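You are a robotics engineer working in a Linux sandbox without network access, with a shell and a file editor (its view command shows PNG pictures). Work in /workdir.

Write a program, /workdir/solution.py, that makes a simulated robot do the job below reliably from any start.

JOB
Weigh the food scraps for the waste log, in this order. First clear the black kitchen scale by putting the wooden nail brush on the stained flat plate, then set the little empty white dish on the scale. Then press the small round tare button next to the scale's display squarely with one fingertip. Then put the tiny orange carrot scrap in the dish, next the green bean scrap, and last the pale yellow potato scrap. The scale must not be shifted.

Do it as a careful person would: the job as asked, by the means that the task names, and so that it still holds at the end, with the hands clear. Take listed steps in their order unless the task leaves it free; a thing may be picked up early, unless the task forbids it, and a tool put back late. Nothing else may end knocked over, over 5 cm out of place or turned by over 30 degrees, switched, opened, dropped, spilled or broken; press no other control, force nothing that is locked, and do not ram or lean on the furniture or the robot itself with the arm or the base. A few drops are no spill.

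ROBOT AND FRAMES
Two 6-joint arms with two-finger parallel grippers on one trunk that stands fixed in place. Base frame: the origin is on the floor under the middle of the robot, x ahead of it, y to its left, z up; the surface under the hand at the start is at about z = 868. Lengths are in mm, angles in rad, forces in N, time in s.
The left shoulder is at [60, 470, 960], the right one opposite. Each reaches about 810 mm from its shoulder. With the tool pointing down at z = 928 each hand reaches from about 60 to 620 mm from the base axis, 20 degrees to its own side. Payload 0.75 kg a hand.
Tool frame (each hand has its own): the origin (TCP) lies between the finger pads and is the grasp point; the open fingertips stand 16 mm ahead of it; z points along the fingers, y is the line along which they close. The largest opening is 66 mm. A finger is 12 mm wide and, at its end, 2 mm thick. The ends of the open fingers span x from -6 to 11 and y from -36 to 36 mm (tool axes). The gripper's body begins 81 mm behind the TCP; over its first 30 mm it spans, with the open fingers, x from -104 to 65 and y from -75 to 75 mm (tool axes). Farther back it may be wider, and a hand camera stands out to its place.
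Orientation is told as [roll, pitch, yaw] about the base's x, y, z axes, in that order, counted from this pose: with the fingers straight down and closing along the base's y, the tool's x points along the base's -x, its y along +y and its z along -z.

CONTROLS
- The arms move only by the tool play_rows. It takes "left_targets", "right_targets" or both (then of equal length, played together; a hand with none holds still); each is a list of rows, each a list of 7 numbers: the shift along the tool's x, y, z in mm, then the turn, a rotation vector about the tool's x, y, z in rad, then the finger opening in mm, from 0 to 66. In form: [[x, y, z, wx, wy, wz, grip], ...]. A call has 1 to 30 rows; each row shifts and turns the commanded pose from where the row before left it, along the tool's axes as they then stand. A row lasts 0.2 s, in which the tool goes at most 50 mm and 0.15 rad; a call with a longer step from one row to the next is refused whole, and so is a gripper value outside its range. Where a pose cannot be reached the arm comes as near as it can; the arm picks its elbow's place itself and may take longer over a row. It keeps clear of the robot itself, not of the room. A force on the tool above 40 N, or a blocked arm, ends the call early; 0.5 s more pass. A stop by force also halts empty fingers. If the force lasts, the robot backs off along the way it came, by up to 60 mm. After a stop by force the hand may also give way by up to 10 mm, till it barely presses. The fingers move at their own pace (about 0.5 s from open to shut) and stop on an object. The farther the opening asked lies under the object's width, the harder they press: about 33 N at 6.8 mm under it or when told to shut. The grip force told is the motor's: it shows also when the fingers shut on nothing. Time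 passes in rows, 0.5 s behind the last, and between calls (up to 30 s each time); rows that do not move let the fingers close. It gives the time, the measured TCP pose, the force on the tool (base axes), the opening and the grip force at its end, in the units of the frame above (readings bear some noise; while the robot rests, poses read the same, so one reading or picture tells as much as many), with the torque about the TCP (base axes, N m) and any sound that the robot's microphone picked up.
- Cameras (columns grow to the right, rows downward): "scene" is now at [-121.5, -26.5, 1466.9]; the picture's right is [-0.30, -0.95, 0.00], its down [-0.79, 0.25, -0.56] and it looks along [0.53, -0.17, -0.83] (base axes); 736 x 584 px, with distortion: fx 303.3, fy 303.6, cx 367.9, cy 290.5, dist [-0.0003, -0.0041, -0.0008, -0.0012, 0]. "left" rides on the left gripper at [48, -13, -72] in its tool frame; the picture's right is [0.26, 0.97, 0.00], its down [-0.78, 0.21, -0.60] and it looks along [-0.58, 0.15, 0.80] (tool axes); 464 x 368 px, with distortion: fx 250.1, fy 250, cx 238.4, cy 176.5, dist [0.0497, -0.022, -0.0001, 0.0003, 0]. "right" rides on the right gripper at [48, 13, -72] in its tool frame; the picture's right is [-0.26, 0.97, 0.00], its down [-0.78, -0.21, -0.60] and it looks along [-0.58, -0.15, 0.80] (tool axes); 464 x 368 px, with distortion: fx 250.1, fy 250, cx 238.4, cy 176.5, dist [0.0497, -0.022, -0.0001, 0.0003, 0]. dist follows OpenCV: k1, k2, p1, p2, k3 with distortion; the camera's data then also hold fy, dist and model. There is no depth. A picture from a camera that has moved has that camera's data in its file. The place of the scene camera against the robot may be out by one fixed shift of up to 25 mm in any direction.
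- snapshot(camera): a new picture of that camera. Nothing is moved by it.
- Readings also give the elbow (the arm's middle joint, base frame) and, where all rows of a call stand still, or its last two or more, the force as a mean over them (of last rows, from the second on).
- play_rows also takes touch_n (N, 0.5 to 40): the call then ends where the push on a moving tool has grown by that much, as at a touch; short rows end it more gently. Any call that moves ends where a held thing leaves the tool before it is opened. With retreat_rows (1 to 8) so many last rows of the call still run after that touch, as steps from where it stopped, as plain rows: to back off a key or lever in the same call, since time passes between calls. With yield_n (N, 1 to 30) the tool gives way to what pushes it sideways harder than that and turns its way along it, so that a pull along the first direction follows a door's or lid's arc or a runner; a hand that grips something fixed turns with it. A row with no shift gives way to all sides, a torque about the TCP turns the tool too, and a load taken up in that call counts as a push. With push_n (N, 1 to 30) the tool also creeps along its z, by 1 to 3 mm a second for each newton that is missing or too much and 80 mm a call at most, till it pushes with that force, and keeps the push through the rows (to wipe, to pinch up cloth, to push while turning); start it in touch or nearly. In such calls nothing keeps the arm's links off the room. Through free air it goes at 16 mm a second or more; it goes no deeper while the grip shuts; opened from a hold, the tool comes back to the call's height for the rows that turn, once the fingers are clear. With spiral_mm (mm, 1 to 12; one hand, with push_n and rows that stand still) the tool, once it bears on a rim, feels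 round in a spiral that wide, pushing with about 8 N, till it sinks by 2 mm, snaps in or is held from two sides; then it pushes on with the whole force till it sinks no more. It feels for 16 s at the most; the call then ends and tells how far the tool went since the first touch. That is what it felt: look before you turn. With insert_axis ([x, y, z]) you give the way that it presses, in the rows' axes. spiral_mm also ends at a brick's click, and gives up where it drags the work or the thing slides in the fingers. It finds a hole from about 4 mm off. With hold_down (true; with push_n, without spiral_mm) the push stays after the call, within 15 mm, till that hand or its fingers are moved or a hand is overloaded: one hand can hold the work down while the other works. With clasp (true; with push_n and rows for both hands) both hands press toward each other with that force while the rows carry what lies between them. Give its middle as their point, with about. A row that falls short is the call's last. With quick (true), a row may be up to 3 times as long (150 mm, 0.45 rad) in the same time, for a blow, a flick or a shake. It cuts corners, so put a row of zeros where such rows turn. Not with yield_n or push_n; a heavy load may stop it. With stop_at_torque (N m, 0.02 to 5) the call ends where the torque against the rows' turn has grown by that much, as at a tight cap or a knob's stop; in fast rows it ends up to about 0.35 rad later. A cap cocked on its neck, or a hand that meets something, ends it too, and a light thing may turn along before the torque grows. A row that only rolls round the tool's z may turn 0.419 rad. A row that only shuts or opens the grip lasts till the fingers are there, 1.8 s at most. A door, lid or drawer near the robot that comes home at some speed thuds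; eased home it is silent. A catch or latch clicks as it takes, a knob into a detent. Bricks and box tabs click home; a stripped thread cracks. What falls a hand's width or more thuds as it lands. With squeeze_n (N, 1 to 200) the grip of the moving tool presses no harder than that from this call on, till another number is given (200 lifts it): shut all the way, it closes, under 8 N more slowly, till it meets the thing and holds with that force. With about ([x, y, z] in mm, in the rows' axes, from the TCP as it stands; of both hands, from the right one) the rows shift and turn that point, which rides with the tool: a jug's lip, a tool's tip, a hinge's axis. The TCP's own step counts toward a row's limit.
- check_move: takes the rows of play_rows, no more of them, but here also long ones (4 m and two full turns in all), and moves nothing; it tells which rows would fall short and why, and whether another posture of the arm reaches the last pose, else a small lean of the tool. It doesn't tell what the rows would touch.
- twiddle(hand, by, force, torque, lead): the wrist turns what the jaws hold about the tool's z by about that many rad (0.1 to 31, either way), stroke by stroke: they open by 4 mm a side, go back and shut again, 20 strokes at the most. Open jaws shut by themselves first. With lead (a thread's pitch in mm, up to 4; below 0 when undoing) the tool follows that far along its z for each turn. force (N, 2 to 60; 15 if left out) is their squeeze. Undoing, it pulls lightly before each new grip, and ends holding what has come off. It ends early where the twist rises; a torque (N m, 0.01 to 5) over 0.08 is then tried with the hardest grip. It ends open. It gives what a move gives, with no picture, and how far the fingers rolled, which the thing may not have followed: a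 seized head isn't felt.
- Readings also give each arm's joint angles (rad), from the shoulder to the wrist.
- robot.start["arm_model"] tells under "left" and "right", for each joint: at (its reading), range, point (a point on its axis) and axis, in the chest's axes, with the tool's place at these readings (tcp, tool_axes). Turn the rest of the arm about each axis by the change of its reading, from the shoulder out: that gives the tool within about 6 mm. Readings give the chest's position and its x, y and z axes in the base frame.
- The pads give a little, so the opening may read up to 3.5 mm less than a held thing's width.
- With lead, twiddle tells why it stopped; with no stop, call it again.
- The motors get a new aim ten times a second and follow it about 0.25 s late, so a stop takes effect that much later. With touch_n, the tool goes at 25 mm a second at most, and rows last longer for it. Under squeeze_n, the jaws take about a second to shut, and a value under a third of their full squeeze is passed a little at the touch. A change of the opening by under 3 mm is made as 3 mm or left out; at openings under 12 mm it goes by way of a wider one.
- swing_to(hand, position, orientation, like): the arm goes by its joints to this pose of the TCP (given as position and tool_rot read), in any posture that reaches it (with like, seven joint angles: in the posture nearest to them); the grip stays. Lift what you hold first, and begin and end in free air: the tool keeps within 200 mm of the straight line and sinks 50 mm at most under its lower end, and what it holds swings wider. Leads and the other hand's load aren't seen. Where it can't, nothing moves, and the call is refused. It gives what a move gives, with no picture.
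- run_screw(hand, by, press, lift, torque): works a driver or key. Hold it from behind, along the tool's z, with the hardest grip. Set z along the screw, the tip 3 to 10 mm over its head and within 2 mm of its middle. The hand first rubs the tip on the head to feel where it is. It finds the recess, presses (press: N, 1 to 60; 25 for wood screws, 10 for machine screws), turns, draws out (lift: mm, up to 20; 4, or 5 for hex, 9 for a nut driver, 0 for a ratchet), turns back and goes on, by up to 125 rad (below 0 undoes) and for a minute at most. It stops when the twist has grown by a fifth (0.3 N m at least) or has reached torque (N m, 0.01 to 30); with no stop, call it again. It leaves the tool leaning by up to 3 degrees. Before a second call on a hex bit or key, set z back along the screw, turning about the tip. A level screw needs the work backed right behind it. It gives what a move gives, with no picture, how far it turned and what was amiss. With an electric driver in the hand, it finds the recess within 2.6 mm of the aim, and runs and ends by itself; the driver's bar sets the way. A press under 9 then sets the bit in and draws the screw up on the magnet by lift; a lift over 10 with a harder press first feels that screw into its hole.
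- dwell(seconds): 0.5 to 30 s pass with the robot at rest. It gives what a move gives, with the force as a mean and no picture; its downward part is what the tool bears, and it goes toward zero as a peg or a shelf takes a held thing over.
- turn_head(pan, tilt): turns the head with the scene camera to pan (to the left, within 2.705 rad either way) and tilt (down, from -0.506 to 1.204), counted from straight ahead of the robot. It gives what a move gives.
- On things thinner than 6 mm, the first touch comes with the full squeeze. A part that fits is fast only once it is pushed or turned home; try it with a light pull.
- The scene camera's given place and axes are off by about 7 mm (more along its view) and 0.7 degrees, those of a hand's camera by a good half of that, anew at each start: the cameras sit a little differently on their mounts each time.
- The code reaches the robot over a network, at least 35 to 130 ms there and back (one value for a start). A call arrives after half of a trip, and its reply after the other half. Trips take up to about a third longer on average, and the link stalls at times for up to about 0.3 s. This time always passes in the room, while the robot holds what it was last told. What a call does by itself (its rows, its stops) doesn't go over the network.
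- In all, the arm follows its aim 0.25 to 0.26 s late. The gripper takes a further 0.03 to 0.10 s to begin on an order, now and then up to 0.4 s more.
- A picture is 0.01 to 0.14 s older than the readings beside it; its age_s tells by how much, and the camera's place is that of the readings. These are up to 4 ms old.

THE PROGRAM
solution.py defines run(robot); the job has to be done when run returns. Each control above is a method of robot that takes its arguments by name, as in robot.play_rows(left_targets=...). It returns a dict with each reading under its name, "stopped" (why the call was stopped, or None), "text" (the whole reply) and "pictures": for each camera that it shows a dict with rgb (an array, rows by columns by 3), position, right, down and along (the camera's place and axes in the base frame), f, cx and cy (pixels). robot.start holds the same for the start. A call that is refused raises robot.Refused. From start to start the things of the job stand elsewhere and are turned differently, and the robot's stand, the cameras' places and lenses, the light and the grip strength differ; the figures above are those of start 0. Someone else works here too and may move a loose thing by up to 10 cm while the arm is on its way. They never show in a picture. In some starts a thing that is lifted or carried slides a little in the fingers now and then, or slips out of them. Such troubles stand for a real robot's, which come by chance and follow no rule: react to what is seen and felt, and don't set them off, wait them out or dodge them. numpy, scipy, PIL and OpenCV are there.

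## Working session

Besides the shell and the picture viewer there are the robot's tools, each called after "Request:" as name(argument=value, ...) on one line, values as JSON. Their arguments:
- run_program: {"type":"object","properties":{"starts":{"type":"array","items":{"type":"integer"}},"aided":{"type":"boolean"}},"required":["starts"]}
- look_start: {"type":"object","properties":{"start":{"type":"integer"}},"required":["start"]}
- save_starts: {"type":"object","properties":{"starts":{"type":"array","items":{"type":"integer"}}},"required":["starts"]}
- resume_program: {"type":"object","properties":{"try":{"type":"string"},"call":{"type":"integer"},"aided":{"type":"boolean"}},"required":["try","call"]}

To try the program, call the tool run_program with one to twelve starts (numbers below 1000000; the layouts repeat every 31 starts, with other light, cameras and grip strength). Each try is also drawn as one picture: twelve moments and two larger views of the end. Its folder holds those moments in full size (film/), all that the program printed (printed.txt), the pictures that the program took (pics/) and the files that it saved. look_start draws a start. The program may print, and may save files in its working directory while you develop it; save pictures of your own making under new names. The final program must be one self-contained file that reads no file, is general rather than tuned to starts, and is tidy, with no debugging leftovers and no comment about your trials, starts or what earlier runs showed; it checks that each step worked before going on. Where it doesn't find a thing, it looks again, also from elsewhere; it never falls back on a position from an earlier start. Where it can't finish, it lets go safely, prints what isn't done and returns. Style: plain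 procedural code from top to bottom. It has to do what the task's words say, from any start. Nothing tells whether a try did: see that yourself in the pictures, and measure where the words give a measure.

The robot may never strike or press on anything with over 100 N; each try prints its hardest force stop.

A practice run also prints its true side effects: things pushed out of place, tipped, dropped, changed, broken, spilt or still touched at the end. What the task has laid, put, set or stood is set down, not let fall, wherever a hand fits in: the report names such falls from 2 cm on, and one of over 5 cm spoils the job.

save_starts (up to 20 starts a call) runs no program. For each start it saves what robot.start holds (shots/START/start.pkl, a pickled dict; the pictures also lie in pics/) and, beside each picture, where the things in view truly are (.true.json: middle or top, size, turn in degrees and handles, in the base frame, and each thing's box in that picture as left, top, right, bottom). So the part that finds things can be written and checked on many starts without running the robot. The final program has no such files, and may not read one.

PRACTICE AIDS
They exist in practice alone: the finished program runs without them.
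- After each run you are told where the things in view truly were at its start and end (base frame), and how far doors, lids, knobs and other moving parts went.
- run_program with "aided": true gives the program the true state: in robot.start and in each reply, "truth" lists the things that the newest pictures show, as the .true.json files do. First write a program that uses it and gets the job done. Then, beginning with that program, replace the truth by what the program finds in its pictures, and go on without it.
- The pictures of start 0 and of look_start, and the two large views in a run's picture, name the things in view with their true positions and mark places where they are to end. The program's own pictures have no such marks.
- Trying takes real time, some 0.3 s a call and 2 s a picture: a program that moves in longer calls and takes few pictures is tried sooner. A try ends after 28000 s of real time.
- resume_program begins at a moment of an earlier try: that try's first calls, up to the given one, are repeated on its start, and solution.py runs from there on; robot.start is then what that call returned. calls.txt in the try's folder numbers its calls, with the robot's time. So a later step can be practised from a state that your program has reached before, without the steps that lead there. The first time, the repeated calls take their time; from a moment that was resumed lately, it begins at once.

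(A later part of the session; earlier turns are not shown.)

```bash
cd /workdir && cat src/c_arms.py
```

```text
# ---------------------------------------------------------------- the arms

JOINTS = [0, 1, 3, 4, 5, 6]
# Friction leaves each joint this far behind its command, by the way that it last turned.
# When the shoulder lifts, it lags the more the farther out the arm's weight hangs (rad per mm).
LAG_RISING = np.array([1.5, 8.5, 7.5, 2.5, 1.5, 2.0]) / 1000
LAG_FALLING = -np.array([2.5, 0.0, 7.0, 2.5, 4.5, 2.5]) / 1000
LAG_LIFTING = -np.array([0.0, 0.06, 0.0, 0.0, 0.0, 0.0]) / 1000
WRIST_BEHIND, WRIST_REACH = 200.0, 582.0
TRAVEL_Z = COUNTER_Z + 110


def tool_axes(yaw, slant=(0.0, 0.0)):
    """Fingers down, turned by yaw, then slanted so that they point along the level vector slant."""
    return turn([slant[1], -slant[0], 0]) @ turn(yaw * UP) @ DOWN


def yaw_and_slant(axes):
    level = axes[:2, 2]
    size = np.linalg.norm(level)
    slant = level * np.arctan2(size, -axes[2, 2]) / max(size, 1e-9)
    return bearing(turn([-slant[1], slant[0], 0]) @ -axes[:, 0]), slant


def read_pose(reply, hand):
    return (np.array(reply[hand + "_position"], float),
            Rotation.from_euler("xyz", reply[hand + "_tool_rot"]).as_matrix() @ DOWN)


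def make_arm(robot, hand):
    """An arm's state. Its pose and aim are as the motors read; lean and shift lead to the map."""
    model = robot.start["arm_model"][hand]
    chest = np.array(robot.start["chest position"], float)
    position, axes = read_pose(robot.start, hand)
    camera, camera_axes = camera_pose(robot.start["pictures"][hand])
    mount = (axes.T @ (camera - position), axes.T @ camera_axes)
    arm = SimpleNamespace(robot=robot, hand=hand, model=model, chest=chest, shoulder=chest + model["point"][1],
                          aim=(position, axes), opening=OPEN, told_mount=mount, mount=mount,
                          lean=np.zeros(3), shift=np.zeros(3))
    take_readings(arm, robot.start)
    return arm


def take_readings(arm, reply):
    arm.pose = read_pose(reply, arm.hand)
    arm.joints = np.array(reply[arm.hand + "_joint angles"], float)[JOINTS]
    arm.width = reply[arm.hand + "_grip_width"]
    arm.push = reply[arm.hand + "_contact_force"][2]


def outward(arm, place):
    """The direction from the arm's shoulder to a place on the map."""
    return bearing(np.asarray(place)[:2] - arm.shift[:2] - arm.shoulder[:2])


def lean_at(arm, position):
    """The tool's lean against its reading; it turns with the arm about the shoulder."""
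    return turn(turn(outward(arm, position) * UP) @ arm.lean)


def to_map(arm, position, axes):
    return position + arm.shift, lean_at(arm, position + arm.shift) @ axes


def to_readings(arm, position, axes):
    return position - arm.shift, lean_at(arm, position).T @ axes


def tool_pose(arm):
    return to_map(arm, *arm.pose)


def spare_reach(arm, position, axes):
    """How much farther the wrist could go from the shoulder at this pose; below 0 it is out of reach."""
    position, axes = to_readings(arm, position, axes)
    return WRIST_REACH - np.linalg.norm(position - WRIST_BEHIND * axes[:, 2] - arm.shoulder)


def within_reach(arm, position, axes):
    """The pose's position, drawn in toward the shoulder as far as the arm needs."""
    position = np.array(position, float)
    for _ in range(80):
        if spare_reach(arm, position, axes) >= 0:
            break
        position[:2] -= 5 * heading(outward(arm, position))
    return position


def pose_of_joints(arm, joints):
    """The tool's pose at these joint angles, and its Jacobian."""
    rotation, offset, hinges = np.eye(3), arm.chest, []
    for index, angle in zip(JOINTS, joints):
        axis, point = np.array(arm.model["axis"][index]), np.array(arm.model["point"][index])
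        hinges.append((rotation @ axis, rotation @ point + offset))
        step = turn(axis / np.linalg.norm(axis) * (angle - arm.model["at"][index]))
        rotation, offset = rotation @ step, offset + rotation @ (point - step @ point)
    position = rotation @ arm.model["tcp"] + offset
    jacobian = np.array([np.r_[np.cross(axis, position - point), axis] for axis, point in hinges]).T
    return position, rotation @ Rotation.from_matrix(np.transpose(arm.model["tool_axes"])).as_matrix(), jacobian


def joints_of_pose(arm, position, axes, joints):
    weights = np.array([1, 1, 1, 300, 300, 300])
    for _ in range(30):
        here, here_axes, jacobian = pose_of_joints(arm, joints)
        miss = weights * np.r_[position - here, turn_vector(axes @ here_axes.T)]
        if np.abs(miss).max() < 0.02:
            break
        jacobian = weights[:, None] * jacobian
        step = np.linalg.solve(jacobian.T @ jacobian + 25 * np.eye(6), jacobian.T @ miss)
        joints = joints + step / max(1, np.abs(step).max() / 0.3)
    return joints


def pose_between(arm, start, end, share):
    """Blends two poses by way of an arc about the shoulder, along which each joint turns one way."""
    ends = []
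    for position, axes in (start, end):
        way, (yaw, slant) = bearing(position - arm.shoulder), yaw_and_slant(axes)
        ends.append(np.r_[way, distance(position, arm.shoulder), position[2], wrap(yaw - way), spin(slant, -way)])
    way, radius, z, roll, *slant = ends[0] + share * (ends[1] - ends[0])
    return at_height(arm.shoulder[:2] + radius * heading(way), z), tool_axes(way + roll, spin(slant, way))


def commands_to(arm, goal, pace):
    """Commanded poses that ease the tool to the goal, each joint's lag allowed for all along the way."""
    marks = [pose_between(arm, arm.pose, goal, share) for share in np.linspace(0, 1, 5)]
    length = sum(np.linalg.norm(b[0] - a[0]) for a, b in zip(marks, marks[1:]))
    sweep = sum(np.linalg.norm(turn_vector(b[1] @ a[1].T)) for a, b in zip(marks, marks[1:]))
    count = int(1.6 * max(length / pace, sweep / 0.11)) + 2
    joints = resting = joints_of_pose(arm, *arm.pose, arm.joints)
    lag = felt = joints_of_pose(arm, *arm.aim, joints) - joints
    commands = []
    for share in (1 - np.cos(np.linspace(0, np.pi, count + 1)[1:])) / 2:
        position, axes = pose_between(arm, arm.pose, goal, share)
        joints = joints_of_pose(arm, position, axes, joints)
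        rising, falling = LAG_RISING, LAG_FALLING + LAG_LIFTING * distance(position - 120 * axes[:, 2], arm.shoulder)
        if length + 200 * sweep < 90:
            known = np.clip(felt, 1.7 * falling - 0.004, 1.7 * rising + 0.004)
            rising = np.where(known > 0.3 * rising, known, rising)
            falling = np.where(known < 0.7 * falling, known, falling)
        turning = np.abs(joints - resting) > 0.002
        lag = np.where(turning, np.where(joints > resting, rising, falling), np.clip(lag, falling, rising))
        resting = np.where(turning, joints, resting)
        (here, here_axes, _), (ahead, ahead_axes, _) = pose_of_joints(arm, joints), pose_of_joints(arm, joints + lag)
        commands.append((position + ahead - here, ahead_axes @ here_axes.T @ axes))
    return commands + commands[-1:]


def play(arm, poses, **options):
    """Plays rows through the commanded poses; tells whether the arm got to the last one."""
    steps, (last, last_axes) = [], arm.aim
    for position, axes in poses:
        shift, twist = position - last, turn_vector(last_axes.T @ axes)
        parts = int(max(np.linalg.norm(shift) / 49, np.linalg.norm(twist) / 0.147)) + 1
        for _ in range(parts):
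            row = np.r_[last_axes.T @ shift / parts, twist / parts, arm.opening].tolist()
            last, last_axes = last + shift / parts, last_axes @ turn(twist / parts)
            steps.append((row, (last, last_axes)))
    for first in range(0, len(steps), 30):
        rows, aims = zip(*steps[first:first + 30])
        reply = arm.robot.play_rows(**{arm.hand + "_targets": list(rows)}, **options)
        fell_short = "short by" in reply["text"]
        if reply["stopped"]:
            arm.aim = read_pose(reply, arm.hand)
        else:
            arm.aim = commands_to(arm, read_pose(reply, arm.hand), 40.0)[-1] if fell_short else aims[-1]
        take_readings(arm, reply)
        log('play', arm.hand, len(rows), arm.aim[0], arm.pose[0] - arm.aim[0], reply[arm.hand + '_contact_force'], arm.width, reply['stopped'] or '', level=0 if reply['stopped'] or 'short' in reply['text'] or 'sound' in reply['text'] or 'heard' in reply['text'] else 2, extra=reply['text'])  #DBG
        record(arm, rows, reply)  #DBG
        if reply["stopped"] or fell_short:
            return False
    return True


def move(arm, position, axes, pace=40.0):
    """Eases the tool to a pose on the map, at most pace mm a row; tells whether it got through."""
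    goal = to_readings(arm, position, axes)
    for _ in range(3):
        if not play(arm, commands_to(arm, goal, pace)):
            return False
        if distance(arm.pose[0], goal[0]) < 5:
            break
    log('moved', arm.hand, _sys._getframe(1).f_code.co_name, position, 'err', arm.pose[0] - goal[0], np.degrees(turn_vector(arm.pose[1] @ goal[1].T)), 'tries', _ + 1, level=1)  #DBG
    return True


def rise(arm, z, pace=25.0):
    """Lifts the TCP to at least this height; the soft arm may need a second go."""
    for _ in range(3):
        position, axes = tool_pose(arm)
        if position[2] > z - 4:
            break
        if not move(arm, within_reach(arm, at_height(position, z), axes), axes, pace):
            return False
    return True


def travel(arm, position, axes):
    """Takes the empty hand up, across and down to a pose."""
    if distance(tool_pose(arm)[0], position) > 40:
        above = within_reach(arm, at_height(position, TRAVEL_Z), axes)
        if not rise(arm, TRAVEL_Z, 40.0) or (position[2] < TRAVEL_Z and not move(arm, above, axes)):
            return False
    return move(arm, position, axes)


def park(arm):
    """Takes the hand out of the scene camera's way, beside its shoulder."""
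    home = arm.shoulder + [200, 0.1 * arm.shoulder[1], 160] + arm.shift
    for lift in (40, 80, 120):
        if np.linalg.norm(tool_pose(arm)[0] - home) < 30:
            return
        rise(arm, TRAVEL_Z + lift, 40.0)
        move(arm, home, tool_axes(0.0))


def set_jaws(arm, opening, squeeze=200.0):
    if opening != arm.opening:
        arm.opening = opening
        play(arm, [arm.aim] * 3, squeeze_n=squeeze)


def holds(arm):
    return arm.opening == 0 and arm.width > 0.7


def feel_down(arm, highest, lowest, step=1.5):
    """Sinks in small steps till the tool meets something, as expected between two heights of the TCP.

    Friction also stalls the arm for a moment, so above the highest only a clear push counts as a touch.
    """
    heights, free_push = [arm.pose[0][2]], np.inf
    while tool_pose(arm)[0][2] > lowest:
        if not play(arm, [(arm.aim[0] - step * UP, arm.aim[1])]):
            return True
        heights.append(arm.pose[0][2])
        trailing = arm.pose[0][2] - arm.aim[0][2]
        if heights[-2] - heights[-1] > 0.8 * step:
            free_push = arm.push
        slack = 6 if free_push < np.inf else 12
        stalled = trailing > slack and len(heights) > 3 and heights[-4] - heights[-1] < 0.6 * step
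        pushing = trailing > 6 and arm.push > free_push + 8
        if trailing > 19 or pushing or (stalled and tool_pose(arm)[0][2] < highest):
            log('touch', arm.hand, 'at %.1f in' % tool_pose(arm)[0][2], highest, lowest, 'steps', -np.diff(heights)[-8:], 'trail', trailing, 'push', arm.push, free_push)  #DBG
            return True
    log('no touch', arm.hand, tool_pose(arm)[0][2], 'steps', -np.diff(heights)[-8:])  #DBG
    return False


def ease_off(arm):
    """Takes back the part of the command that presses on what the tool has met."""
    play(arm, [(at_height(arm.aim[0], arm.pose[0][2] - 1), arm.aim[1])])


def carry(arm, position, axes, pace):
    """Lifts the load to a pose's height and takes it across; tells whether it got there, still held."""
    for higher in (0, 20):
        goal = within_reach(arm, position + higher * UP, axes)
        arrived = rise(arm, goal[2], 12.0) and holds(arm) and move(arm, goal, axes, pace)
        if arrived or not holds(arm):
            return holds(arm)
    return False


def set_down(arm, rest_z, leeway):
    """Lowers the load till it bears on something, which is expected with the TCP at rest_z."""
    position, axes = tool_pose(arm)
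    if position[2] > rest_z + 18:
        move(arm, at_height(position, rest_z + 14), axes, 8.0)
    if holds(arm) and feel_down(arm, rest_z + 9, rest_z - leeway):
        ease_off(arm)


def let_go(arm, opening, back):
    """Opens the jaws and draws the fingers straight back."""
    set_jaws(arm, opening)
    position, axes = tool_pose(arm)
    move(arm, position - back * axes[:, 2] + 8 * UP, axes, 15.0)


def hand_view(arm):
    """A new picture from the hand's camera, placed on the map."""
    picture = arm.robot.snapshot(camera=arm.hand)["pictures"][arm.hand]
    camera, camera_axes = camera_pose(picture)
    axes = camera_axes @ arm.told_mount[1].T
    position, axes = to_map(arm, camera - axes @ arm.told_mount[0], axes)
    view = make_view(picture, position + axes @ arm.mount[0], axes @ arm.mount[1], position)
    hide_fingers(view, arm.mount, arm.width)
    keep(view, arm.hand)  #DBG
    return view
```

```bash
cd /workdir && cat src/d_job.py
```

```text
# ---------------------------------------------------------------- the map of the counter

def on_scale(job, offset):
    return job.scale.place + spin(offset, job.scale.yaw)


def beyond_scale(job, places):
    """How far outside the scale's outline places lie; below 0 they are over it."""
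    local = spin(np.asarray(places)[..., :2] - job.scale.place, -job.scale.yaw)
    return (np.abs(local) - [SCALE_LENGTH / 2, SCALE_WIDTH / 2]).max(axis=-1)


def foot_at(job, place):
    """The height of what a thing at this place would rest on."""
    if beyond_scale(job, place) < 1:
        return SCALE_TOP
    if job.plate is not None and distance(place, job.plate.place) < PLATE_RADIUS:
        return COUNTER_Z + PLATE_FLOOR
    return COUNTER_Z


def scene_view(job):
    picture = job.robot.snapshot(camera="scene")["pictures"]["scene"]
    view = corrected(make_view(picture, *camera_pose(picture)), np.zeros(3), job.scene_shift)
    keep(view, 'scene')  #DBG
    return view


def map_scale(job):
    """Finds the scale, whose known size also corrects the scene camera's height."""
    for pan, tilt in ((0.0, 0.9), (0.3, 0.8), (-0.3, 0.8), (0.0, 1.1)):
        job.robot.turn_head(pan=pan, tilt=tilt)
        job.scale = find_outline(scene_view(job), SCALE, COUNTER_Z, WORK_MIDDLE, WORK_SPAN,
                                 np.radians(np.arange(-60, 61, 3)), height_doubt=20.0)
        if job.scale is not None:
            job.scene_shift = job.scale.rise * UP
            log('scale', job.scale.place, np.degrees(job.scale.yaw), job.scale.rise, job.scale.quality)  #DBG
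            anchor(job)  #DBG
            return
    raise Trouble("the scale was not found")


def refresh_map(job, view):
    """Follows the timer and the scale, and tells if the scale no longer stands where it did."""
    timer = find_timer(view)
    job.timer = job.timer if timer is None else timer
    scale = find_outline(view, SCALE, COUNTER_Z, job.scale.place, 120,
                         job.scale.yaw + np.radians(np.arange(-30, 31, 3)), share=0.55)
    if scale is not None and distance(scale.place, job.scale.place) > 6:
        print(f"The scale has shifted by {distance(scale.place, job.scale.place):.0f} mm.")
        job.scale = scale


def look_from(arm, place, height, back, yaw=None, slant=0.0):
    """Brings the hand's camera over the counter so that it sees the place ahead of the fingertips."""
    yaw = 0.5 * outward(arm, place) if yaw is None else yaw
    axes = tool_axes(yaw, slant * heading(yaw))
    travel(arm, within_reach(arm, at_height(place[:2] - back * heading(yaw), COUNTER_Z + height), axes), axes)
    set_jaws(arm, OPEN)
    return hand_view(arm)


def calibrate_camera(job, arm):
    """Finds how the hand's camera sits on its mount, from the fingers against the bright counter."""
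    side = np.sign(arm.shoulder[1])
    best = 0.0
    for ahead, aside, height in ((30, 230, 130), (90, 200, 110), (0, 290, 110), (120, 270, 150)):
        place = job.scale.place + [ahead, side * aside]
        travel(arm, within_reach(arm, at_height(place, COUNTER_Z + height), tool_axes(0.0)), tool_axes(0.0))
        picture = arm.robot.snapshot(camera=arm.hand)["pictures"][arm.hand]
        view, quality = fit_mount(make_view(picture, *arm.told_mount), arm.width)
        log('mount', arm.hand, quality, view.position - arm.told_mount[0], np.degrees(turn_vector(view.axes @ arm.told_mount[1].T)))  #DBG
        if quality > best:
            best, arm.mount = quality, (view.position, view.axes)
        if best > 0.85:
            break
    if best < 0.5:
        raise Trouble(f"the {arm.hand} camera does not show its fingers clearly")


def adopt(arm, fit, shift=(0.0, 0.0)):
    """Takes over the lean and height that an outline's fit has shown for this arm."""
    arm.lean = arm.lean + turn(-outward(arm, tool_pose(arm)[0]) * UP) @ fit.lean
    arm.shift = arm.shift + [shift[0], shift[1], fit.rise]
    log('adopt', arm.hand, 'q %.2f share %.2f' % (fit.quality, fit.share), 'lean', np.degrees(arm.lean), 'shift', arm.shift, 'vs truth', arm.shift + TRUE['offset'], 'dyaw', np.degrees(fit.yaw))  #DBG


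def register(job, arm):
    """Ties the arm to the map by a look at the scale."""
    for height, back, turned in ((190, 75, 0.0), (160, 60, 0.5), (210, 100, -0.5), (170, 40, 1.0)):
        yaw = outward(arm, job.scale.place)
        view = look_from(arm, job.scale.place, height, back, (0.5 + turned) * yaw)
        fit = find_outline(view, SCALE, COUNTER_Z, job.scale.place, 70,
                           job.scale.yaw + np.radians(np.arange(-8, 9, 2)), 0.06, 10.0)
        if fit is not None and fit.share > 0.4:
            adopt(arm, fit, job.scale.place - fit.place)
            return
    raise Trouble(f"the {arm.hand} camera does not find the scale")


def search(job, find, what, near=None):
    """Looks for a thing with the scene camera, then with the hands' cameras.

    These look near a likely place, at a slant under the dish's rim, and all over the counter.
    """
    for arm in job.arms:
        park(arm)
    view = scene_view(job)
    refresh_map(job, view)
    found = find(view)
    sweep = [(np.array([ahead, job.scale.place[1] + aside]), 200, 50)
             for aside in (-230, 230, 0, -400, 400) for ahead in (400, 280, 520)]
    under_rim = [] if job.dish is None else [(job.dish.place - 140 * heading(yaw), 100, 0, yaw, 0.5)
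                                             for yaw in (1.4, 0.6, 2.1, -1.4, -0.6, -2.1)]
    for place, *pose in ([] if near is None else [(near, 200, 50)]) + sweep[:1] + under_rim + sweep[1:]:
        if found is not None:
            break
        arm = nearest_arm(job, place)
        make_room(job, arm)
        found = find(look_from(arm, place, *pose))
    if found is None:
        raise Trouble(f"the {what} was not found")
    return found


def nearest_arm(job, place):
    return min(job.arms, key=lambda arm: distance(arm.shoulder, place))


def make_room(job, arm):
    for other in job.arms:
        if other is not arm:
            park(other)


def spot_plate(job, view):
    return find_outline(view, PLATE, COUNTER_Z, WORK_MIDDLE, WORK_SPAN, lean_doubt=0.004)


def spot_dish(job, view):
    dish = find_outline(view, DISH, COUNTER_Z, WORK_MIDDLE, WORK_SPAN, lean_doubt=0.004)
    if dish is not None and beyond_scale(job, dish.place) < 0:
        return find_outline(view, DISH, SCALE_TOP, dish.place, 40, lean_doubt=0.004)
    return dish


def spot_brush(job, view, middle=WORK_MIDDLE, span=WORK_SPAN):
    return find_brush(view, lambda place: foot_at(job, place), middle, span)


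def spot_scraps(job, view, middle=WORK_MIDDLE, span=WORK_SPAN):
    """The scraps in a view, leaving out the plate with its stains."""
    def foot_behind(pixel):
        if distance(on_plane(view, pixel, job.dish.foot + DISH_HEIGHT), job.dish.place) < DISH_RADIUS - 3:
            return job.dish.foot + DISH_FLOOR
        return foot_at(job, on_plane(view, pixel, SCALE_TOP + SCRAP_MIDDLE))

    return [scrap for scrap in find_scraps(view, foot_behind, middle, span)
            if distance(scrap.place, job.plate.place) > PLATE_RADIUS]


def spot_scrap(job, view, kind, middle=WORK_MIDDLE, span=WORK_SPAN):
    return next((scrap for scrap in spot_scraps(job, view, middle, span) if scrap.kind == kind), None)


# ---------------------------------------------------------------- room for the hand

def hand_points(opening):
    """Points on the fingers, the camera and the underside of the gripper's body, in tool axes."""
    points = []
    for back in np.arange(0, 81, 8.0):
        taper = min(back, 55)
        inner, outer = 0.1 * taper, 2.5 + 0.5 * taper
        front, rear = 9 + (0.2 * back if back < 36 else 19), -2 - 0.36 * taper
        for side in (-1, 1):
            points += [[x, side * (opening / 2 + y), TIP[2] - back]
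                       for x in (rear, (rear + front) / 2, front) for y in (inner, (inner + outer) / 2, outer)]
    points += [[x, y, -62] for x in (36, 65) for y in (-25, 0, 25)]
    points += [[x, y, -81] for x in (-40, 0, 40) for y in np.linspace(-75, 75, 7)]
    points += [[x, y, -90] for x in (-104, -70) for y in (-25, 0, 25)]
    return np.array(points)


def clearance(job, position, axes, opening, posts=(), scale=True):
    """The gap between the hand at a pose and the scale, the timer and posts (place, radius, top)."""
    points = position + hand_points(opening) @ axes.T
    posts = list(posts) + ([] if job.timer is None else [(job.timer, TIMER_RADIUS, COUNTER_Z + TIMER_HEIGHT)])
    beside = [(distance(points, place) - radius, top) for place, radius, top in posts]
    if scale:
        beside.append((beyond_scale(job, points), SCALE_TOP))
    return min((np.maximum(gap, points[:, 2] - top).min() for gap, top in beside), default=100.0)


# ---------------------------------------------------------------- the brush goes on the plate

def brush_grip(brush, yaw, slant, off_middle):
    """The tool's pose on the brush's back, slanted along its length so as to reach the far plate."""
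    place = brush.place - off_middle * heading(yaw)
    return at_height(place, brush.foot + BRUSH_HEIGHT - 3), tool_axes(yaw, slant * heading(yaw))


def brush_on_plate(arm, plate, short):
    yaw = outward(arm, plate.place)
    return SimpleNamespace(place=plate.place - short * heading(yaw), yaw=yaw, foot=COUNTER_Z + PLATE_FLOOR)


def plan_brush(job, brush):
    """The arm and the least slant with which both the brush and the plate are in reach."""
    for slant, off_middle, short in ([(angle, 4, 0) for angle in np.radians([15, 20, 25, 30, 35])]
                                     + [(np.radians(40), 8 + 2 * k, 3 * k) for k in range(6)]
                                     + [(np.radians(44), 20, 15 + 5 * k) for k in range(5)]):
        plans = []
        for arm in job.arms:
            way = outward(arm, brush.place)
            yaw = way + wrap(brush.yaw - way, np.pi)
            goal = brush_on_plate(arm, job.plate, short)
            poses = brush_grip(brush, yaw, slant, off_middle), brush_grip(goal, goal.yaw, slant, off_middle)
            spare = min(spare_reach(arm, position + 30 * UP, axes) for position, axes in poses)
            plans.append(SimpleNamespace(arm=arm, yaw=yaw, slant=slant, off_middle=off_middle, spare=spare))
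        plan = max(plans, key=lambda plan: plan.spare)
        if plan.spare > 0:
            return plan
    raise Trouble("the brush or the plate is out of reach")


def take_brush(job, plan, brush):
    """Closes in on the brush by sight and grips its back; tells whether it is held."""
    arm = plan.arm
    set_jaws(arm, OPEN)
    position, axes = brush_grip(brush, plan.yaw, plan.slant, plan.off_middle)
    if not travel(arm, position - 85 * axes[:, 2], axes):
        return False
    for back in (45, 0):
        seen = spot_brush(job, hand_view(arm), brush.place, 60)
        log('brush seen', seen and (err('nail brush', seen.place), np.degrees(seen.yaw), seen.foot, seen.overlap))  #DBG
        if seen is None or distance(seen.place, brush.place) > 30 or abs(wrap(seen.yaw - plan.yaw, np.pi)) > 0.35:
            return False
        brush = seen
        position, axes = brush_grip(brush, plan.yaw + wrap(brush.yaw - plan.yaw, np.pi), plan.slant, plan.off_middle)
        if not move(arm, position - back * axes[:, 2], axes, 15.0):
            return False
    hand_view(arm)  #DBG
    set_jaws(arm, 0.0, 25.0)
    log('brush grip', arm.width, tool_pose(arm)[0] - position)  #DBG
    plan.grip_height = tool_pose(arm)[0][2] - brush.foot
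    return BRUSH_WIDTH - 8 < arm.width < BRUSH_WIDTH + 6


def put_brush(job, plan):
    """Carries the brush over the plate, following the plate if it has been moved, and sets it down."""
    arm = plan.arm
    for _ in range(3):
        goal = brush_on_plate(arm, job.plate, 0)
        position, axes = brush_grip(goal, goal.yaw, plan.slant, plan.off_middle)
        if not carry(arm, at_height(position, SCALE_TOP + 26 + plan.grip_height), axes, 20.0):
            break
        plate = spot_plate(job, scene_view(job))
        log('plate again', plate and (plate.place - job.plate.place, plate.share, plate.quality))  #DBG
        if plate is None or distance(plate.place, job.plate.place) < 15:
            break
        job.plate = plate
    hand_view(arm)  #DBG
    if holds(arm):
        set_down(arm, foot_at(job, tool_pose(arm)[0][:2]) + plan.grip_height, 25)
    hand_view(arm)  #DBG


def clear_scale(job):
    for _ in range(8):
        job.plate = search(job, lambda view: spot_plate(job, view), "plate")
        brush = search(job, lambda view: spot_brush(job, view), "brush")
        log('plate', err('used plate', job.plate.place), 'brush', err('nail brush', brush.place), 'apart', distance(brush.place, job.plate.place))  #DBG
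        if distance(brush.place, job.plate.place) < 55:
            return
        plan = plan_brush(job, brush)
        log('brush plan', plan.arm.hand, np.degrees([plan.yaw, plan.slant]), plan.off_middle, plan.spare)  #DBG
        make_room(job, plan.arm)
        if take_brush(job, plan, brush):
            put_brush(job, plan)
        let_go(plan.arm, OPEN, 60.0)
    raise Trouble("the brush does not stay on the plate")


# ---------------------------------------------------------------- the dish goes on the scale

DISH_WALL_SLANT = np.radians(27)
DISH_JAWS = 34.0
CENTRED, ON_PAN = 24.0, 41.0


def dish_grip(place, foot, way, hand_side):
    """The tool's pose astride the dish's wall, pointing down the wall and along the direction way."""
    axes = tool_axes(way + hand_side * np.pi / 2, DISH_WALL_SLANT * heading(way))
    rim = at_height(place - (DISH_RADIUS - 1.5) * heading(way), foot + DISH_HEIGHT)
    return rim - axes @ [TIP[0], 0, 2], axes


def plan_dish(job, dish):
    """The arm, and the side of the rim, with the most reach and room to spare."""
    pan = on_scale(job, PAN_PLACE)
    plans = []
    for arm in job.arms:
        side = np.sign(arm.shoulder[1])
        position, axes = dish_grip(pan, SCALE_TOP, outward(arm, pan), side)
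        spare = spare_reach(arm, position + 20 * UP, axes)
        for swing in np.radians([0, 20, -20, 40, -40, 60, -60]):
            way = outward(arm, dish.place) + swing
            position, axes = dish_grip(dish.place, dish.foot, way, side)
            room = clearance(job, position, axes, DISH_JAWS, [(job.plate.place, PLATE_RADIUS, COUNTER_Z + PLATE_HEIGHT)])
            reach = min(spare, spare_reach(arm, position + 45 * UP, axes))
            plans.append(SimpleNamespace(arm=arm, way=way, side=side, reach=reach,
                                         merit=min(reach, 30) + 3 * min(room, 12) - 5 * abs(swing) + 0.02 * reach))
    plan = max(plans, key=lambda plan: plan.merit)
    if plan.reach < -20:
        raise Trouble("the dish or the scale is out of reach")
    return plan


def take_dish(job, plan, dish):
    """Closes in on the dish by sight and grips its wall; tells whether it is held."""
    arm = plan.arm
    set_jaws(arm, DISH_JAWS)
    position, axes = dish_grip(dish.place, dish.foot, plan.way, plan.side)
    if not travel(arm, position - 110 * axes[:, 2] + 25 * axes[:, 0], axes):
        return False
    seen = find_outline(hand_view(arm), DISH, dish.foot, dish.place, 50, lean_doubt=0.03, height_doubt=6.0)
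    log('dish seen', seen and (err('tablet dish', seen.place), seen.share))  #DBG
    if seen is None or distance(seen.place, dish.place) > 30:
        return False
    dish = seen
    adopt(arm, dish)
    position, axes = dish_grip(dish.place, dish.foot, plan.way, plan.side)
    if not move(arm, position - 40 * axes[:, 2], axes, 12.0):
        return False
    seen = find_outline(hand_view(arm), DISH, dish.foot, dish.place, 50, lean_doubt=0.008, share=0.17)
    log('dish still', seen and (seen.place - dish.place, seen.share))  #DBG
    if seen is None or distance(seen.place, dish.place) > 11:
        return False
    if not move(arm, position - 5 * axes[:, 2], axes, 12.0) or feel_down(arm, position[2], position[2] + 1):
        return False
    hand_view(arm)  #DBG
    set_jaws(arm, 0.0)
    log('dish grip', arm.width, (tool_pose(arm)[0] - position) @ axes)  #DBG
    plan.hold = (tool_pose(arm)[0] - at_height(dish.place, dish.foot), axes)
    return holds(arm) and arm.width < 14


def put_dish(job, plan):
    arm, (offset, axes) = plan.arm, plan.hold
    pan = on_scale(job, PAN_PLACE)
    swing = turn(wrap(outward(arm, pan) - plan.way) * UP)
    carry(arm, at_height(pan, SCALE_TOP + 32) + swing @ offset, swing @ axes, 18.0)
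    hand_view(arm); scene_view(job); log('dish carried', TRUE['now'].get('tablet dish'))  #DBG
    if holds(arm):
        over_scale = distance(tool_pose(arm)[0] - swing @ offset, pan) < SCALE_LENGTH / 2
        set_down(arm, (SCALE_TOP if over_scale else COUNTER_Z) + offset[2], 3)
    hand_view(arm); log('dish set', TRUE['now'].get('tablet dish'))  #DBG


def set_dish(job, leeway):
    """Sees to it that the dish stands within leeway of the pan's middle; tells whether it had to act."""
    for attempt in range(8):
        job.dish = search(job, lambda view: spot_dish(job, view), "dish", job.dish and job.dish.place)
        log('dish', err('tablet dish', job.dish.place), job.dish.foot, 'off pan', distance(job.dish.place, on_scale(job, PAN_PLACE)))  #DBG
        if distance(job.dish.place, on_scale(job, PAN_PLACE)) < leeway:
            return attempt > 0
        plan = plan_dish(job, job.dish)
        log('dish plan', plan.arm.hand, np.degrees(plan.way), plan.reach)  #DBG
        make_room(job, plan.arm)
        if take_dish(job, plan, job.dish):
            put_dish(job, plan)
        let_go(plan.arm, 22.0, 50.0)
    raise Trouble("the dish does not stay on the scale")
```

```bash
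cd /workdir && cat src/e_rest.py
```

```text
# ---------------------------------------------------------------- the tare button

def fingertip_pose(place, yaw, height):
    """The upright tool's pose that has its left fingertip, the jaws open, so far over the button."""
    axes = tool_axes(yaw)
    return at_height(place, BUTTON_TOP + height) - axes @ (TIP + [0, OPEN / 2 + 1, 0]), axes


def reads_zero(job, arm):
    """Whether the display shows a single digit, as against the dish's three; None if it is not legible."""
    middle = on_scale(job, DISPLAY_PLACE)
    for height, back, turned in ((85, 5, 0.0), (110, 25, 0.5), (110, -15, -0.5), (130, 0, 1.0)):
        width = text_width(look_from(arm, middle, height, back, job.scale.yaw + turned), middle, job.scale.yaw)
        log('text', width)  #DBG
        if width is not None:
            return width < 0.58 * DISPLAY_SIZE[1]
    return None


def press_button(job, arm, yaw, firmness):
    """Steers one fingertip over the button by sight, then presses it straight down."""
    place = on_scale(job, BUTTON_PLACE)
    if not travel(arm, *fingertip_pose(place, yaw, 65)):
        return False
    for height in (30, 11):
        place = find_button(hand_view(arm), place, job.scale.yaw)
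        log('button', place is not None and err('kitchen scale tare button', place))  #DBG
        if place is None or not move(arm, *fingertip_pose(place, yaw, height), 12.0):
            return False
    touch = fingertip_pose(place, yaw, 0)[0]
    log('button off', tool_pose(arm)[0] - touch)  #DBG
    met = distance(tool_pose(arm)[0], touch) < 4 and feel_down(arm, touch[2] + 6, touch[2] - 14)
    if met:
        play(arm, [(arm.aim[0] - firmness * UP, arm.aim[1])] * 2)
    log('pressed', tool_pose(arm)[0] - touch, arm.push)  #DBG
    hand_view(arm); log('button now', TRUE['now'].get('kitchen scale tare button', {}).get('now'))  #DBG
    move(arm, *fingertip_pose(place, yaw, 45), 10.0)
    return met


def tare(job):
    """Presses the button till the display shows zero with the dish found still in its place."""
    firmness = 2.0
    for turned in (0.0, 0.0, -0.4, 0.3, -0.8, 0.0, -0.4):
        arm = nearest_arm(job, on_scale(job, BUTTON_PLACE))
        make_room(job, arm)
        set_jaws(arm, OPEN)
        pressed = press_button(job, arm, job.scale.yaw + turned, firmness)
        zero = pressed and reads_zero(job, arm)
        if set_dish(job, CENTRED):
            continue
        if zero:
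            return
        firmness += 2.5 if pressed else 0.0
        register(job, arm)
    raise Trouble("the display does not show zero")


# ---------------------------------------------------------------- the scraps go in the dish

SCRAP_JAWS, RELEASE_JAWS, SCRAP_SQUEEZE = 28.0, 22.0, 4.0
SPOT_BEARINGS = {"carrot": np.pi / 3, "bean": -np.pi / 3, "potato": np.pi}


def pinch_pose(place, z, yaw, slant):
    """The tool's pose that has a scrap at this place between the very tips, their lowest point at z."""
    axes = tool_axes(yaw, slant * heading(yaw))
    position = at_height(place - (axes @ (TIP + [7 * slant, 0, 0]))[:2], z)
    return position - (TIP_ENDS @ axes[2]).min() * UP, axes


def scrap_posts(scraps):
    return [(scrap.place, SCRAP_RADIUS, scrap.foot + 3 * SCRAP_MIDDLE) for scrap in scraps]


def crockery_posts(job):
    return [(job.dish.place, DISH_RADIUS, job.dish.foot + DISH_HEIGHT),
            (job.plate.place, PLATE_RADIUS, COUNTER_Z + PLATE_HEIGHT)]


def plan_pinch(job, arm, scrap, others):
    """The best way for this arm to pinch the scrap: across it, upright, in reach and clear of the rest."""
    posts = crockery_posts(job) + scrap_posts(others)
    plans = []
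    for roll in np.radians(np.arange(-120, 121, 15)):
        yaw = outward(arm, scrap.place) + roll
        askew = abs(wrap(yaw - scrap.yaw, np.pi))
        for slant in np.radians([0, 10, 20, 28, 35, 42, -10, -20, -28, -35]):
            position, axes = pinch_pose(scrap.place, scrap.foot, yaw, slant)
            reach = spare_reach(arm, position + 45 * UP, axes)
            room = clearance(job, position, axes, SCRAP_JAWS, posts, scale=scrap.foot < SCALE_TOP)
            merit = (min(reach, 0) * 5 + min(reach, 40) * 0.1 + min(room, 6) * 6 + min(room, 14)
                     - 14 * min(askew, 0.8) - 22 * abs(slant) - 1.5 * abs(roll))
            plans.append(SimpleNamespace(yaw=yaw, slant=slant, reach=reach, room=room, merit=merit))
    return max(plans, key=lambda plan: plan.merit)


def plan_release(job, arm, kind):
    """The scrap's own spot in the dish, counted from the dish's middle, and the tool's best slant there."""
    wall = [(job.dish.place + (DISH_RADIUS - 8) * heading(angle), 8.0, job.dish.foot + DISH_HEIGHT)
            for angle in np.linspace(0, 2 * np.pi, 28, endpoint=False)]
    spot = 16 * heading(outward(nearest_arm(job, job.dish.place), job.dish.place) + SPOT_BEARINGS[kind])
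    yaw = outward(arm, job.dish.place)
    plans = []
    for slant in np.radians([0, 10, 20, 28, 35, 40, 45]):
        position, axes = pinch_pose(job.dish.place + spot, job.dish.foot + DISH_FLOOR, yaw, slant)
        reach = spare_reach(arm, position + 35 * UP, axes)
        room = clearance(job, position, axes, RELEASE_JAWS, wall, scale=False)
        merit = min(reach, 0) * 5 + min(reach, 40) * 0.1 + min(room, 4) * 6 + min(room, 12) - 20 * slant
        plans.append(SimpleNamespace(spot=spot, yaw=yaw, slant=slant, reach=reach, room=room, merit=merit))
    return max(plans, key=lambda plan: plan.merit)


def in_dish(job, scrap):
    return distance(scrap.place, job.dish.place) < DISH_RADIUS - (10 if scrap.foot > SCALE_TOP else 25)


def plan_scrap(job, scrap, arms, others=()):
    plans = [SimpleNamespace(arm=arm, kind=scrap.kind, pinch=plan_pinch(job, arm, scrap, others),
                             release=plan_release(job, arm, scrap.kind)) for arm in arms]
    plan = max(plans, key=lambda plan: plan.pinch.merit + plan.release.merit)
    if min(plan.pinch.reach, plan.release.reach) < -25:
        raise Trouble(f"the {scrap.kind} scrap is out of reach")
    return plan


def tips_height(arm):
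    position, axes = tool_pose(arm)
    return position[2] + (TIP_ENDS @ axes[2]).min()


def straddle_scrap(job, plan, scrap):
    """Closes in on the scrap by sight and feels for the top it lies on; returns the scrap as then seen."""
    arm, yaw, slant = plan.arm, plan.pinch.yaw, plan.pinch.slant
    position, axes = pinch_pose(scrap.place, scrap.foot, yaw, slant)
    if not travel(arm, position + 13 * UP - 62 * axes[:, 2], axes):
        return None
    for back in (20, 0):
        view = hand_view(arm)
        seen = spot_scrap(job, view, plan.kind, scrap.place, 32)
        log('scrap seen', back, seen and (err(plan.kind + ' scrap', seen.place), seen.size, seen.hue, seen.strength))  #DBG
        if seen is None:
            return None
        position, axes = pinch_pose(seen.place, seen.foot, yaw, slant)
        if not move(arm, position + 13 * UP - back * axes[:, 2], axes, 12.0):
            return None
    if not feel_down(arm, position[2] + 8, position[2] - 14):
        return None
    height_fix = np.clip(seen.foot - tips_height(arm), -12, 14) * UP
    log('z fix', height_fix[2], arm.shift[2])  #DBG
    arm.shift = arm.shift + height_fix
    ease_off(arm)
    return spot_scrap(job, corrected(view, np.zeros(3), height_fix), plan.kind, seen.place, 32)


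def take_scrap(job, plan, scrap):
    """Pinches the scrap gently once it lies between the fingertips; tells whether it is held."""
    arm, yaw, slant = plan.arm, plan.pinch.yaw, plan.pinch.slant
    set_jaws(arm, SCRAP_JAWS)
    for _ in range(3):
        scrap = straddle_scrap(job, plan, scrap)
        close_up = scrap and spot_scrap(job, hand_view(arm), plan.kind, scrap.place, 25)
        if close_up is None:
            return False
        along, across = (spin((pinch_pose(seen.place, seen.foot, yaw, slant)[0] - tool_pose(arm)[0])[:2], -yaw)
                         for seen in (scrap, close_up))
        log('off', along, across, close_up.size)  #DBG
        if abs(along[0]) < 3.2 and abs(across[1]) < 5:
            set_jaws(arm, 0.0, SCRAP_SQUEEZE)
            log('pinch', arm.width); hand_view(arm)  #DBG
            return 4 < arm.width < 20
        rise(arm, tool_pose(arm)[0][2] + 16, 12.0)
    return False


def way_to_dish(job, plan):
    """Poses that take the scrap low over the dish's rim, after a higher stretch if the timer is in the way."""
    arm, release = plan.arm, plan.release
    z = job.dish.foot + DISH_HEIGHT + 15
    position, axes = tool_pose(arm)
    start = position + (z - tips_height(arm)) * UP, axes
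    end = pinch_pose(job.dish.place + release.spot, z, release.yaw, release.slant)
    path = [pose_between(arm, start, end, share) for share in np.linspace(0, 1, 21)]
    tight = [k for k, pose in enumerate(path[:-1]) if clearance(job, *pose, SCRAP_JAWS) < 15]
    if not tight:
        return [end]
    position, axes = path[tight[-1] + 1]
    return [(position + 14 * UP, axes), (position, axes), end]


def dish_below(job, arm):
    """The dish as seen from close over it, where a small error in height changes its size a lot."""
    view = hand_view(arm)
    fits = [find_outline(view, DISH, job.dish.foot + higher, job.dish.place, 30, lean_doubt=0.012,
                         height_doubt=6.0, share=0.15) for higher in (-10, -5, 0, 5)]
    return max(filter(None, fits), key=lambda fit: fit.share * fit.quality, default=None)


def put_scrap(job, plan):
    """Carries the scrap over the dish, checks by sight where the dish is, and sets the scrap down in it."""
    arm, release = plan.arm, plan.release
    taken_at, taken_axes = tool_pose(arm)
    log('way', [p[0] for p in way_to_dish(job, plan)])  #DBG
    if all(carry(arm, *pose, 25.0) for pose in way_to_dish(job, plan)):
        dish = dish_below(job, arm) or spot_dish(job, scene_view(job))
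        log('dish under', dish and (dish.place - job.dish.place, dish.share, dish.foot - dish.rise))  #DBG
        if dish is not None and distance(dish.place, job.dish.place) < 25:
            position, axes = pinch_pose(dish.place + release.spot, job.dish.foot + DISH_FLOOR,
                                        release.yaw, release.slant)
            if move(arm, position + 12 * UP, axes, 8.0):
                set_down(arm, position[2], 10)
                log('release at', tool_pose(arm)[0] - position, arm.width, 'spot', release.spot); hand_view(arm)  #DBG
                return
    if holds(arm) and carry(arm, taken_at + (TIMER_HEIGHT + 14) * UP, taken_axes, 25.0):
        set_down(arm, taken_at[2], 10)


def uncover(job, scrap):
    """Slides the dish off a scrap that has fallen under its rim, if so; tells whether it did."""
    way = bearing(job.dish.place - scrap.place)
    off_middle = (job.dish.place - on_scale(job, PAN_PLACE)) @ heading(way)
    shift = min(DISH_RADIUS + 23 - distance(job.dish.place, scrap.place), ON_PAN - 7 - off_middle)
    if shift < 8:
        return False
    plans = []
    for arm in job.arms:
        yaw = outward(arm, job.dish.place) + wrap(way - outward(arm, job.dish.place), np.pi)
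        for slant in np.radians([20, 32]):
            start, end = (pinch_pose(job.dish.place + (along + 2 - DISH_RADIUS) * heading(way), SCALE_TOP + 15, yaw, slant)
                          for along in (-18, shift))
            reach = min(spare_reach(arm, *start), spare_reach(arm, *end))
            plans.append(SimpleNamespace(arm=arm, start=start, end=end, merit=min(reach, 30) - 20 * slant + 0.01 * reach))
    plan = max(plans, key=lambda plan: plan.merit)
    log('uncover', plan.arm.hand, np.degrees(way), shift, plan.merit)  #DBG
    make_room(job, plan.arm)
    register(job, plan.arm)
    if travel(plan.arm, plan.start[0] + 35 * UP, plan.start[1]) and move(plan.arm, *plan.start, 10.0):
        hand_view(plan.arm)  #DBG
        move(plan.arm, *plan.end, 5.0)
        hand_view(plan.arm)  #DBG
    move(plan.arm, plan.start[0] + 8 * UP, plan.start[1], 10.0)
    return True


def scraps_around(job, arm, place):
    """The scraps near a place as the hand's camera shows them; close by the scale it looks toward that."""
    yaw = None
    if beyond_scale(job, place) < 30:
        register(job, arm)
        yaw = outward(arm, place) + np.clip(wrap(bearing(job.dish.place - place) - outward(arm, place)), -1.6, 1.6)
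    return spot_scraps(job, look_from(arm, place, 125, 0, yaw), place, 120)


def seen_in_dish(job, arm):
    """The kinds of scrap that the hand's camera shows in the dish."""
    view = look_from(arm, job.dish.place, 150, 28)
    scraps = [scrap for scrap in spot_scraps(job, view, job.dish.place, DISH_RADIUS) if in_dish(job, scrap)]
    log('in dish', [(s.kind, s.place - job.dish.place, round(float(s.hue)), round(float(s.strength), 2)) for s in scraps], 'true', [np.subtract(TRUE['now'][s.kind + ' scrap']['centre'], TRUE['now']['tablet dish']['centre'])[:2] for s in scraps if s.kind + ' scrap' in TRUE['now']])  #DBG
    return {scrap.kind for scrap in scraps}


def weigh_scrap(job, kind):
    scrap = None
    for _ in range(10):
        set_dish(job, ON_PAN)
        scrap = search(job, lambda view: spot_scrap(job, view, kind), kind + " scrap", scrap and scrap.place)
        log('scraps', kind, err(kind + ' scrap', scrap.place), scrap.strength, np.degrees(scrap.yaw))  #DBG
        if in_dish(job, scrap):
            return
        if uncover(job, scrap):
            continue
        arm = plan_scrap(job, scrap, job.arms).arm
        make_room(job, arm)
        nearby = scraps_around(job, arm, scrap.place)
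        log('nearby', [(s.kind, err(s.kind + ' scrap', s.place), round(float(np.degrees(s.yaw)))) for s in nearby])  #DBG
        scrap = next((seen for seen in nearby if seen.kind == kind), scrap)
        plan = plan_scrap(job, scrap, [arm], [seen for seen in nearby if seen is not scrap])
        log('scrap plan', plan.arm.hand, np.degrees([plan.pinch.yaw, scrap.yaw, plan.pinch.slant, plan.release.slant]), 'reach', plan.pinch.reach, plan.release.reach, 'room', plan.pinch.room, plan.release.room)  #DBG
        taken = take_scrap(job, plan, scrap)
        if taken:
            put_scrap(job, plan)
        set_jaws(arm, RELEASE_JAWS if taken else SCRAP_JAWS)
        rise(arm, TRAVEL_Z, 12.0)
        if not taken:
            register(job, arm)
        elif kind in seen_in_dish(job, arm):
            return
    raise Trouble(f"the {kind} scrap does not get into the dish")


# ---------------------------------------------------------------- the whole job

def get_ready(job):
    for arm in job.arms:
        park(arm)
    map_scale(job)
    for arm in job.arms:
        calibrate_camera(job, arm)
        register(job, arm)
        park(arm)


def check_all(job):
    """Goes over the result once more and mends what no longer holds."""
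    clear_scale(job)
    set_dish(job, ON_PAN)
    arm = nearest_arm(job, job.dish.place)
    make_room(job, arm)
    inside = seen_in_dish(job, arm)
    for kind in SCRAP_HUES:
        if kind not in inside:
            weigh_scrap(job, kind)


def withdraw(arm):
    """Sets down whatever the hand still holds, and takes it clear."""
    try:
        if holds(arm):
            if feel_down(arm, SCALE_TOP + 60, COUNTER_Z, 2.5):
                ease_off(arm)
            let_go(arm, min(arm.width + 16, OPEN), 50.0)
        park(arm)
    except arm.robot.Refused as refusal:
        print(f"The {arm.hand} arm could not be withdrawn: {refusal}")


def run(robot):
    job = SimpleNamespace(robot=robot, arms=[make_arm(robot, hand) for hand in ("left", "right")],
                          scene_shift=np.zeros(3), scale=None, plate=None, dish=None, timer=None)
    undone = ["brush on the plate", "dish on the scale", "tare",
              *(kind + " scrap in the dish" for kind in SCRAP_HUES), "last check"]
    try:
        get_ready(job)
        clear_scale(job)
        undone.pop(0)
        set_dish(job, CENTRED)
        undone.pop(0)
        tare(job)
        undone.pop(0)
        for kind in SCRAP_HUES:
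            weigh_scrap(job, kind)
            undone.pop(0)
        check_all(job)
        print("Done: the brush is on the plate, the scale is tared and the three scraps are in the dish.")
    except (Trouble, robot.Refused) as problem:
        print(f"Stopped: {problem}. Not done: {', '.join(undone)}.")
    for arm in job.arms:
        withdraw(arm)
    scene_view(job); log('END', str({k: (v.get('centre'), v.get('tilt')) for k, v in TRUE['now'].items()}), level=1)  #DBG
```

```bash
cd /workdir && cat src/z_debug.py src/zz_inject.py; cat brief.py show.py tv.py; ls runs | tail -20
```

```text
import pickle as _pickle, sys as _sys
np.set_printoptions(precision=1, suppress=True, linewidth=250)
TRUE = {'offset': np.zeros(3), 'now': {}, 'n': 0, 't': 0}
KEPT = []
def _fmt(a):
    if isinstance(a, (float, np.floating)): return '%.2f' % a
    if isinstance(a, tuple): return '(' + ' '.join(_fmt(x) for x in a) + ')'
    if isinstance(a, dict): return '%s tilt %s z %s' % (a.get('centre'), a.get('tilt'), a.get('foot_top_z'))
    return str(a)
def log(*a, level=0, extra=''):
    extra = ' '.join(l for l in extra.split('\n') if not l.startswith(('t:', 'left_', 'right_', 'chest', 'head pan', 'right joints', 'left joints', 'truth', 'stopped in', 'stops so')))
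    with open('log.txt', 'a') as f: f.write('%d #%d %.0fs ' % (level, TRUE['n'], TRUE['t']) + ' '.join(_fmt(x) for x in a) + ' ' + extra + '\n')
def keep(view, cam):
    fn = _sys._getframe(2).f_code.co_name
    if fn == 'look_from': fn = _sys._getframe(3).f_code.co_name
    d = {k: v for k, v in vars(view).items() if k != 'gray'}
    d.update(rgb=view.rgb.astype(np.uint8), free=view.free.astype(np.uint8), cam=cam, fn=fn, n=TRUE['n'], truth=dict(TRUE['now']), offset=TRUE['offset'].copy())
    KEPT.append(d); log('pic', len(KEPT) - 1, cam, fn, level=1)
REC = []
def record(arm, poses, reply):
    q = joints_of_pose(arm, *arm.pose, arm.joints)
    REC.append(dict(hand=arm.hand, n=TRUE['n'], rows=len(poses), q=q, cmd=joints_of_pose(arm, *arm.aim, q), read=arm.joints, pose=arm.pose, aim=arm.aim,
                    force=reply[arm.hand + '_contact_force'], stopped=reply['stopped'], fn=[_sys._getframe(k).f_code.co_name for k in (2, 3, 4)], width=arm.width, opening=arm.opening))
def anchor(job):
    if 'kitchen scale' in TRUE['now']: TRUE['offset'][:2] = np.array(TRUE['now']['kitchen scale']['centre'][:2]) - job.scale.place
def err(name, place):
    t = TRUE['now'].get(name)
    return place if t is None else 'e' + str(place + TRUE['offset'][:2] - t['centre'][:2])
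class _Proxy:
    def __init__(s, robot): s._r = robot; s.start = robot.start; s.Refused = robot.Refused; s._see(robot.start)
    def _see(s, r):
        for t in r.get('truth', []): TRUE['now'][t['name']] = t
        TRUE['t'] = r.get('t', TRUE['t'])
    def __getattr__(s, name):
        def call(**kw):
            r = getattr(s._r, name)(**kw); TRUE['n'] += 1; s._see(r); return r
        return call
_run = run
def run(robot):
    try: _run(_Proxy(robot))
    except Exception:
        import traceback; log('CRASH', traceback.format_exc()); print(traceback.format_exc()[-200:])
    finally: _pickle.dump(KEPT, open('kept.pkl', 'wb')); _pickle.dump(REC, open('rec.pkl', 'wb'))
_put = put_scrap
_done = set()
def put_scrap(job, plan):
    if plan.kind in _done: return _put(job, plan)
    _done.add(plan.kind)
    rng = np.random.default_rng(int(job.scale.place[0] * 100) + len(_done))
    arm = plan.arm; poses = way_to_dish(job, plan)
    r = rng.uniform(68, 92)
    here = tool_pose(arm); start = (at_height(here[0], poses[-1][0][2]), here[1])
    path = [pose_between(arm, start, poses[-1], s) for s in np.linspace(0, 1, 100)]
    pose = min(path, key=lambda p: abs(distance(p[0] + p[1] @ TIP, job.dish.place) - r))
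    for p in poses[:-1]: carry(arm, *p, 25.0)
    carry(arm, *pose, 25.0); log('INJECT', plan.kind, r)
import sys,glob,re
for d in sorted(sum([glob.glob(f'runs/{a}*') for a in sys.argv[1:]],[])):
    L=[l[2:].rstrip() for l in open(d+'/log.txt') if l[0]=='0']
    o=[]
    for l in L:
        l=re.sub(r' +',' ',l);n,t,r=l.split(' ',2)
        if r.startswith('play'):
            if 'heard' in r and 'stopped' not in r: o.append(n+' '+r[r.index('heard'):][:40])
            elif 'left the tool' in r: o.append(n+' SLIP z'+re.findall(r'\[(.*?)\]',r)[0].split()[2])
            else: o.append(n+' !!'+r[:200])
        elif ' None' in r or 'False' in r or 'CRASH' in r: o.append(n+' '+r[:40])
        elif r.startswith('brush plan'): o.append('BP'+r[10:].split(']')[0]+']')
        elif r.startswith('brush grip'): o.append('bg '+r.split()[2])
        elif r.startswith('dish plan'): o.append('DP '+r.split()[2])
        elif r.startswith(('dish carried','dish set')): o.append(r.split()[1]+' t'+(re.findall(r'tilt (\d+)',r) or ['?'])[0])
        elif r.startswith('scrap plan'): m=re.search(r'plan (\w+) \[(.*?)\].*room (\S+)',r);o.append('SP %s sl%s room %s'%(m[1][0],'/'.join(m[2].split()[2:]),m[3]))
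        elif r.startswith('off'): o.append('off '+' '.join(re.findall(r'\[.*?\]',r)[:2]))
        elif r.startswith(('INJECT','uncover')): o.append(r)
        elif r.startswith('pinch'): o.append(r)
        elif r.startswith('text'): o.append(r)
        elif r.startswith('z fix'): o.append('zf '+r.split()[2])
        elif r.startswith('no touch') and 'left' not in r: o.append(n+' notouch')
    print(d[5:],' | '.join(o));print()
import sys,pickle,glob,numpy as np
from mont import mont
run=glob.glob(f'runs/*{sys.argv[1]}')[-1];K=pickle.load(open(run+'/kept.pkl','rb'))
sel=eval('list('+sys.argv[2]+')') if len(sys.argv)>2 else range(len(K));sc=float(sys.argv[3]) if len(sys.argv)>3 else .6
ims=[];lab=[]
for i in sel:
    if i>=len(K):continue
    k=K[i];im=k['rgb'].copy()
    if k['cam']=='scene': im=im[70:438,136:600]
    else:
        import cv2
        e=cv2.morphologyEx(k['free'],cv2.MORPH_GRADIENT,np.ones((2,2)));im[e>0]=(0,120,255)
    ims.append(im);lab.append(f"{i} {k['fn']}")
mont(ims,max(1,min(len(ims),int(1900/464/sc))),'v/a.png',sc,lab)
import sys,pickle,glob,numpy as np,cv2
from types import SimpleNamespace
exec(''.join(open(f).read() for f in ['src/a_head.py','src/b_vision.py']))
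def load(run):
    run=glob.glob(f'runs/*{run}')[-1];K=pickle.load(open(run+'/kept.pkl','rb'))
    out=[]
    for k in K:
        v=SimpleNamespace(**k);v.rgb=v.rgb.astype(np.float32);v.free=v.free.astype(np.float32);v.gray=cv2.GaussianBlur(v.rgb.mean(axis=2),(0,0),0.7);out.append(v)
    return out
014_start25
014_start26
014_start29
014_start3
015_start10
015_start11
015_start13
015_start14
015_start15
015_start16
015_start17
015_start6
016_start10
016_start15
016_start18
016_start19
017_start10
017_start20
017_start21
017_start22
```

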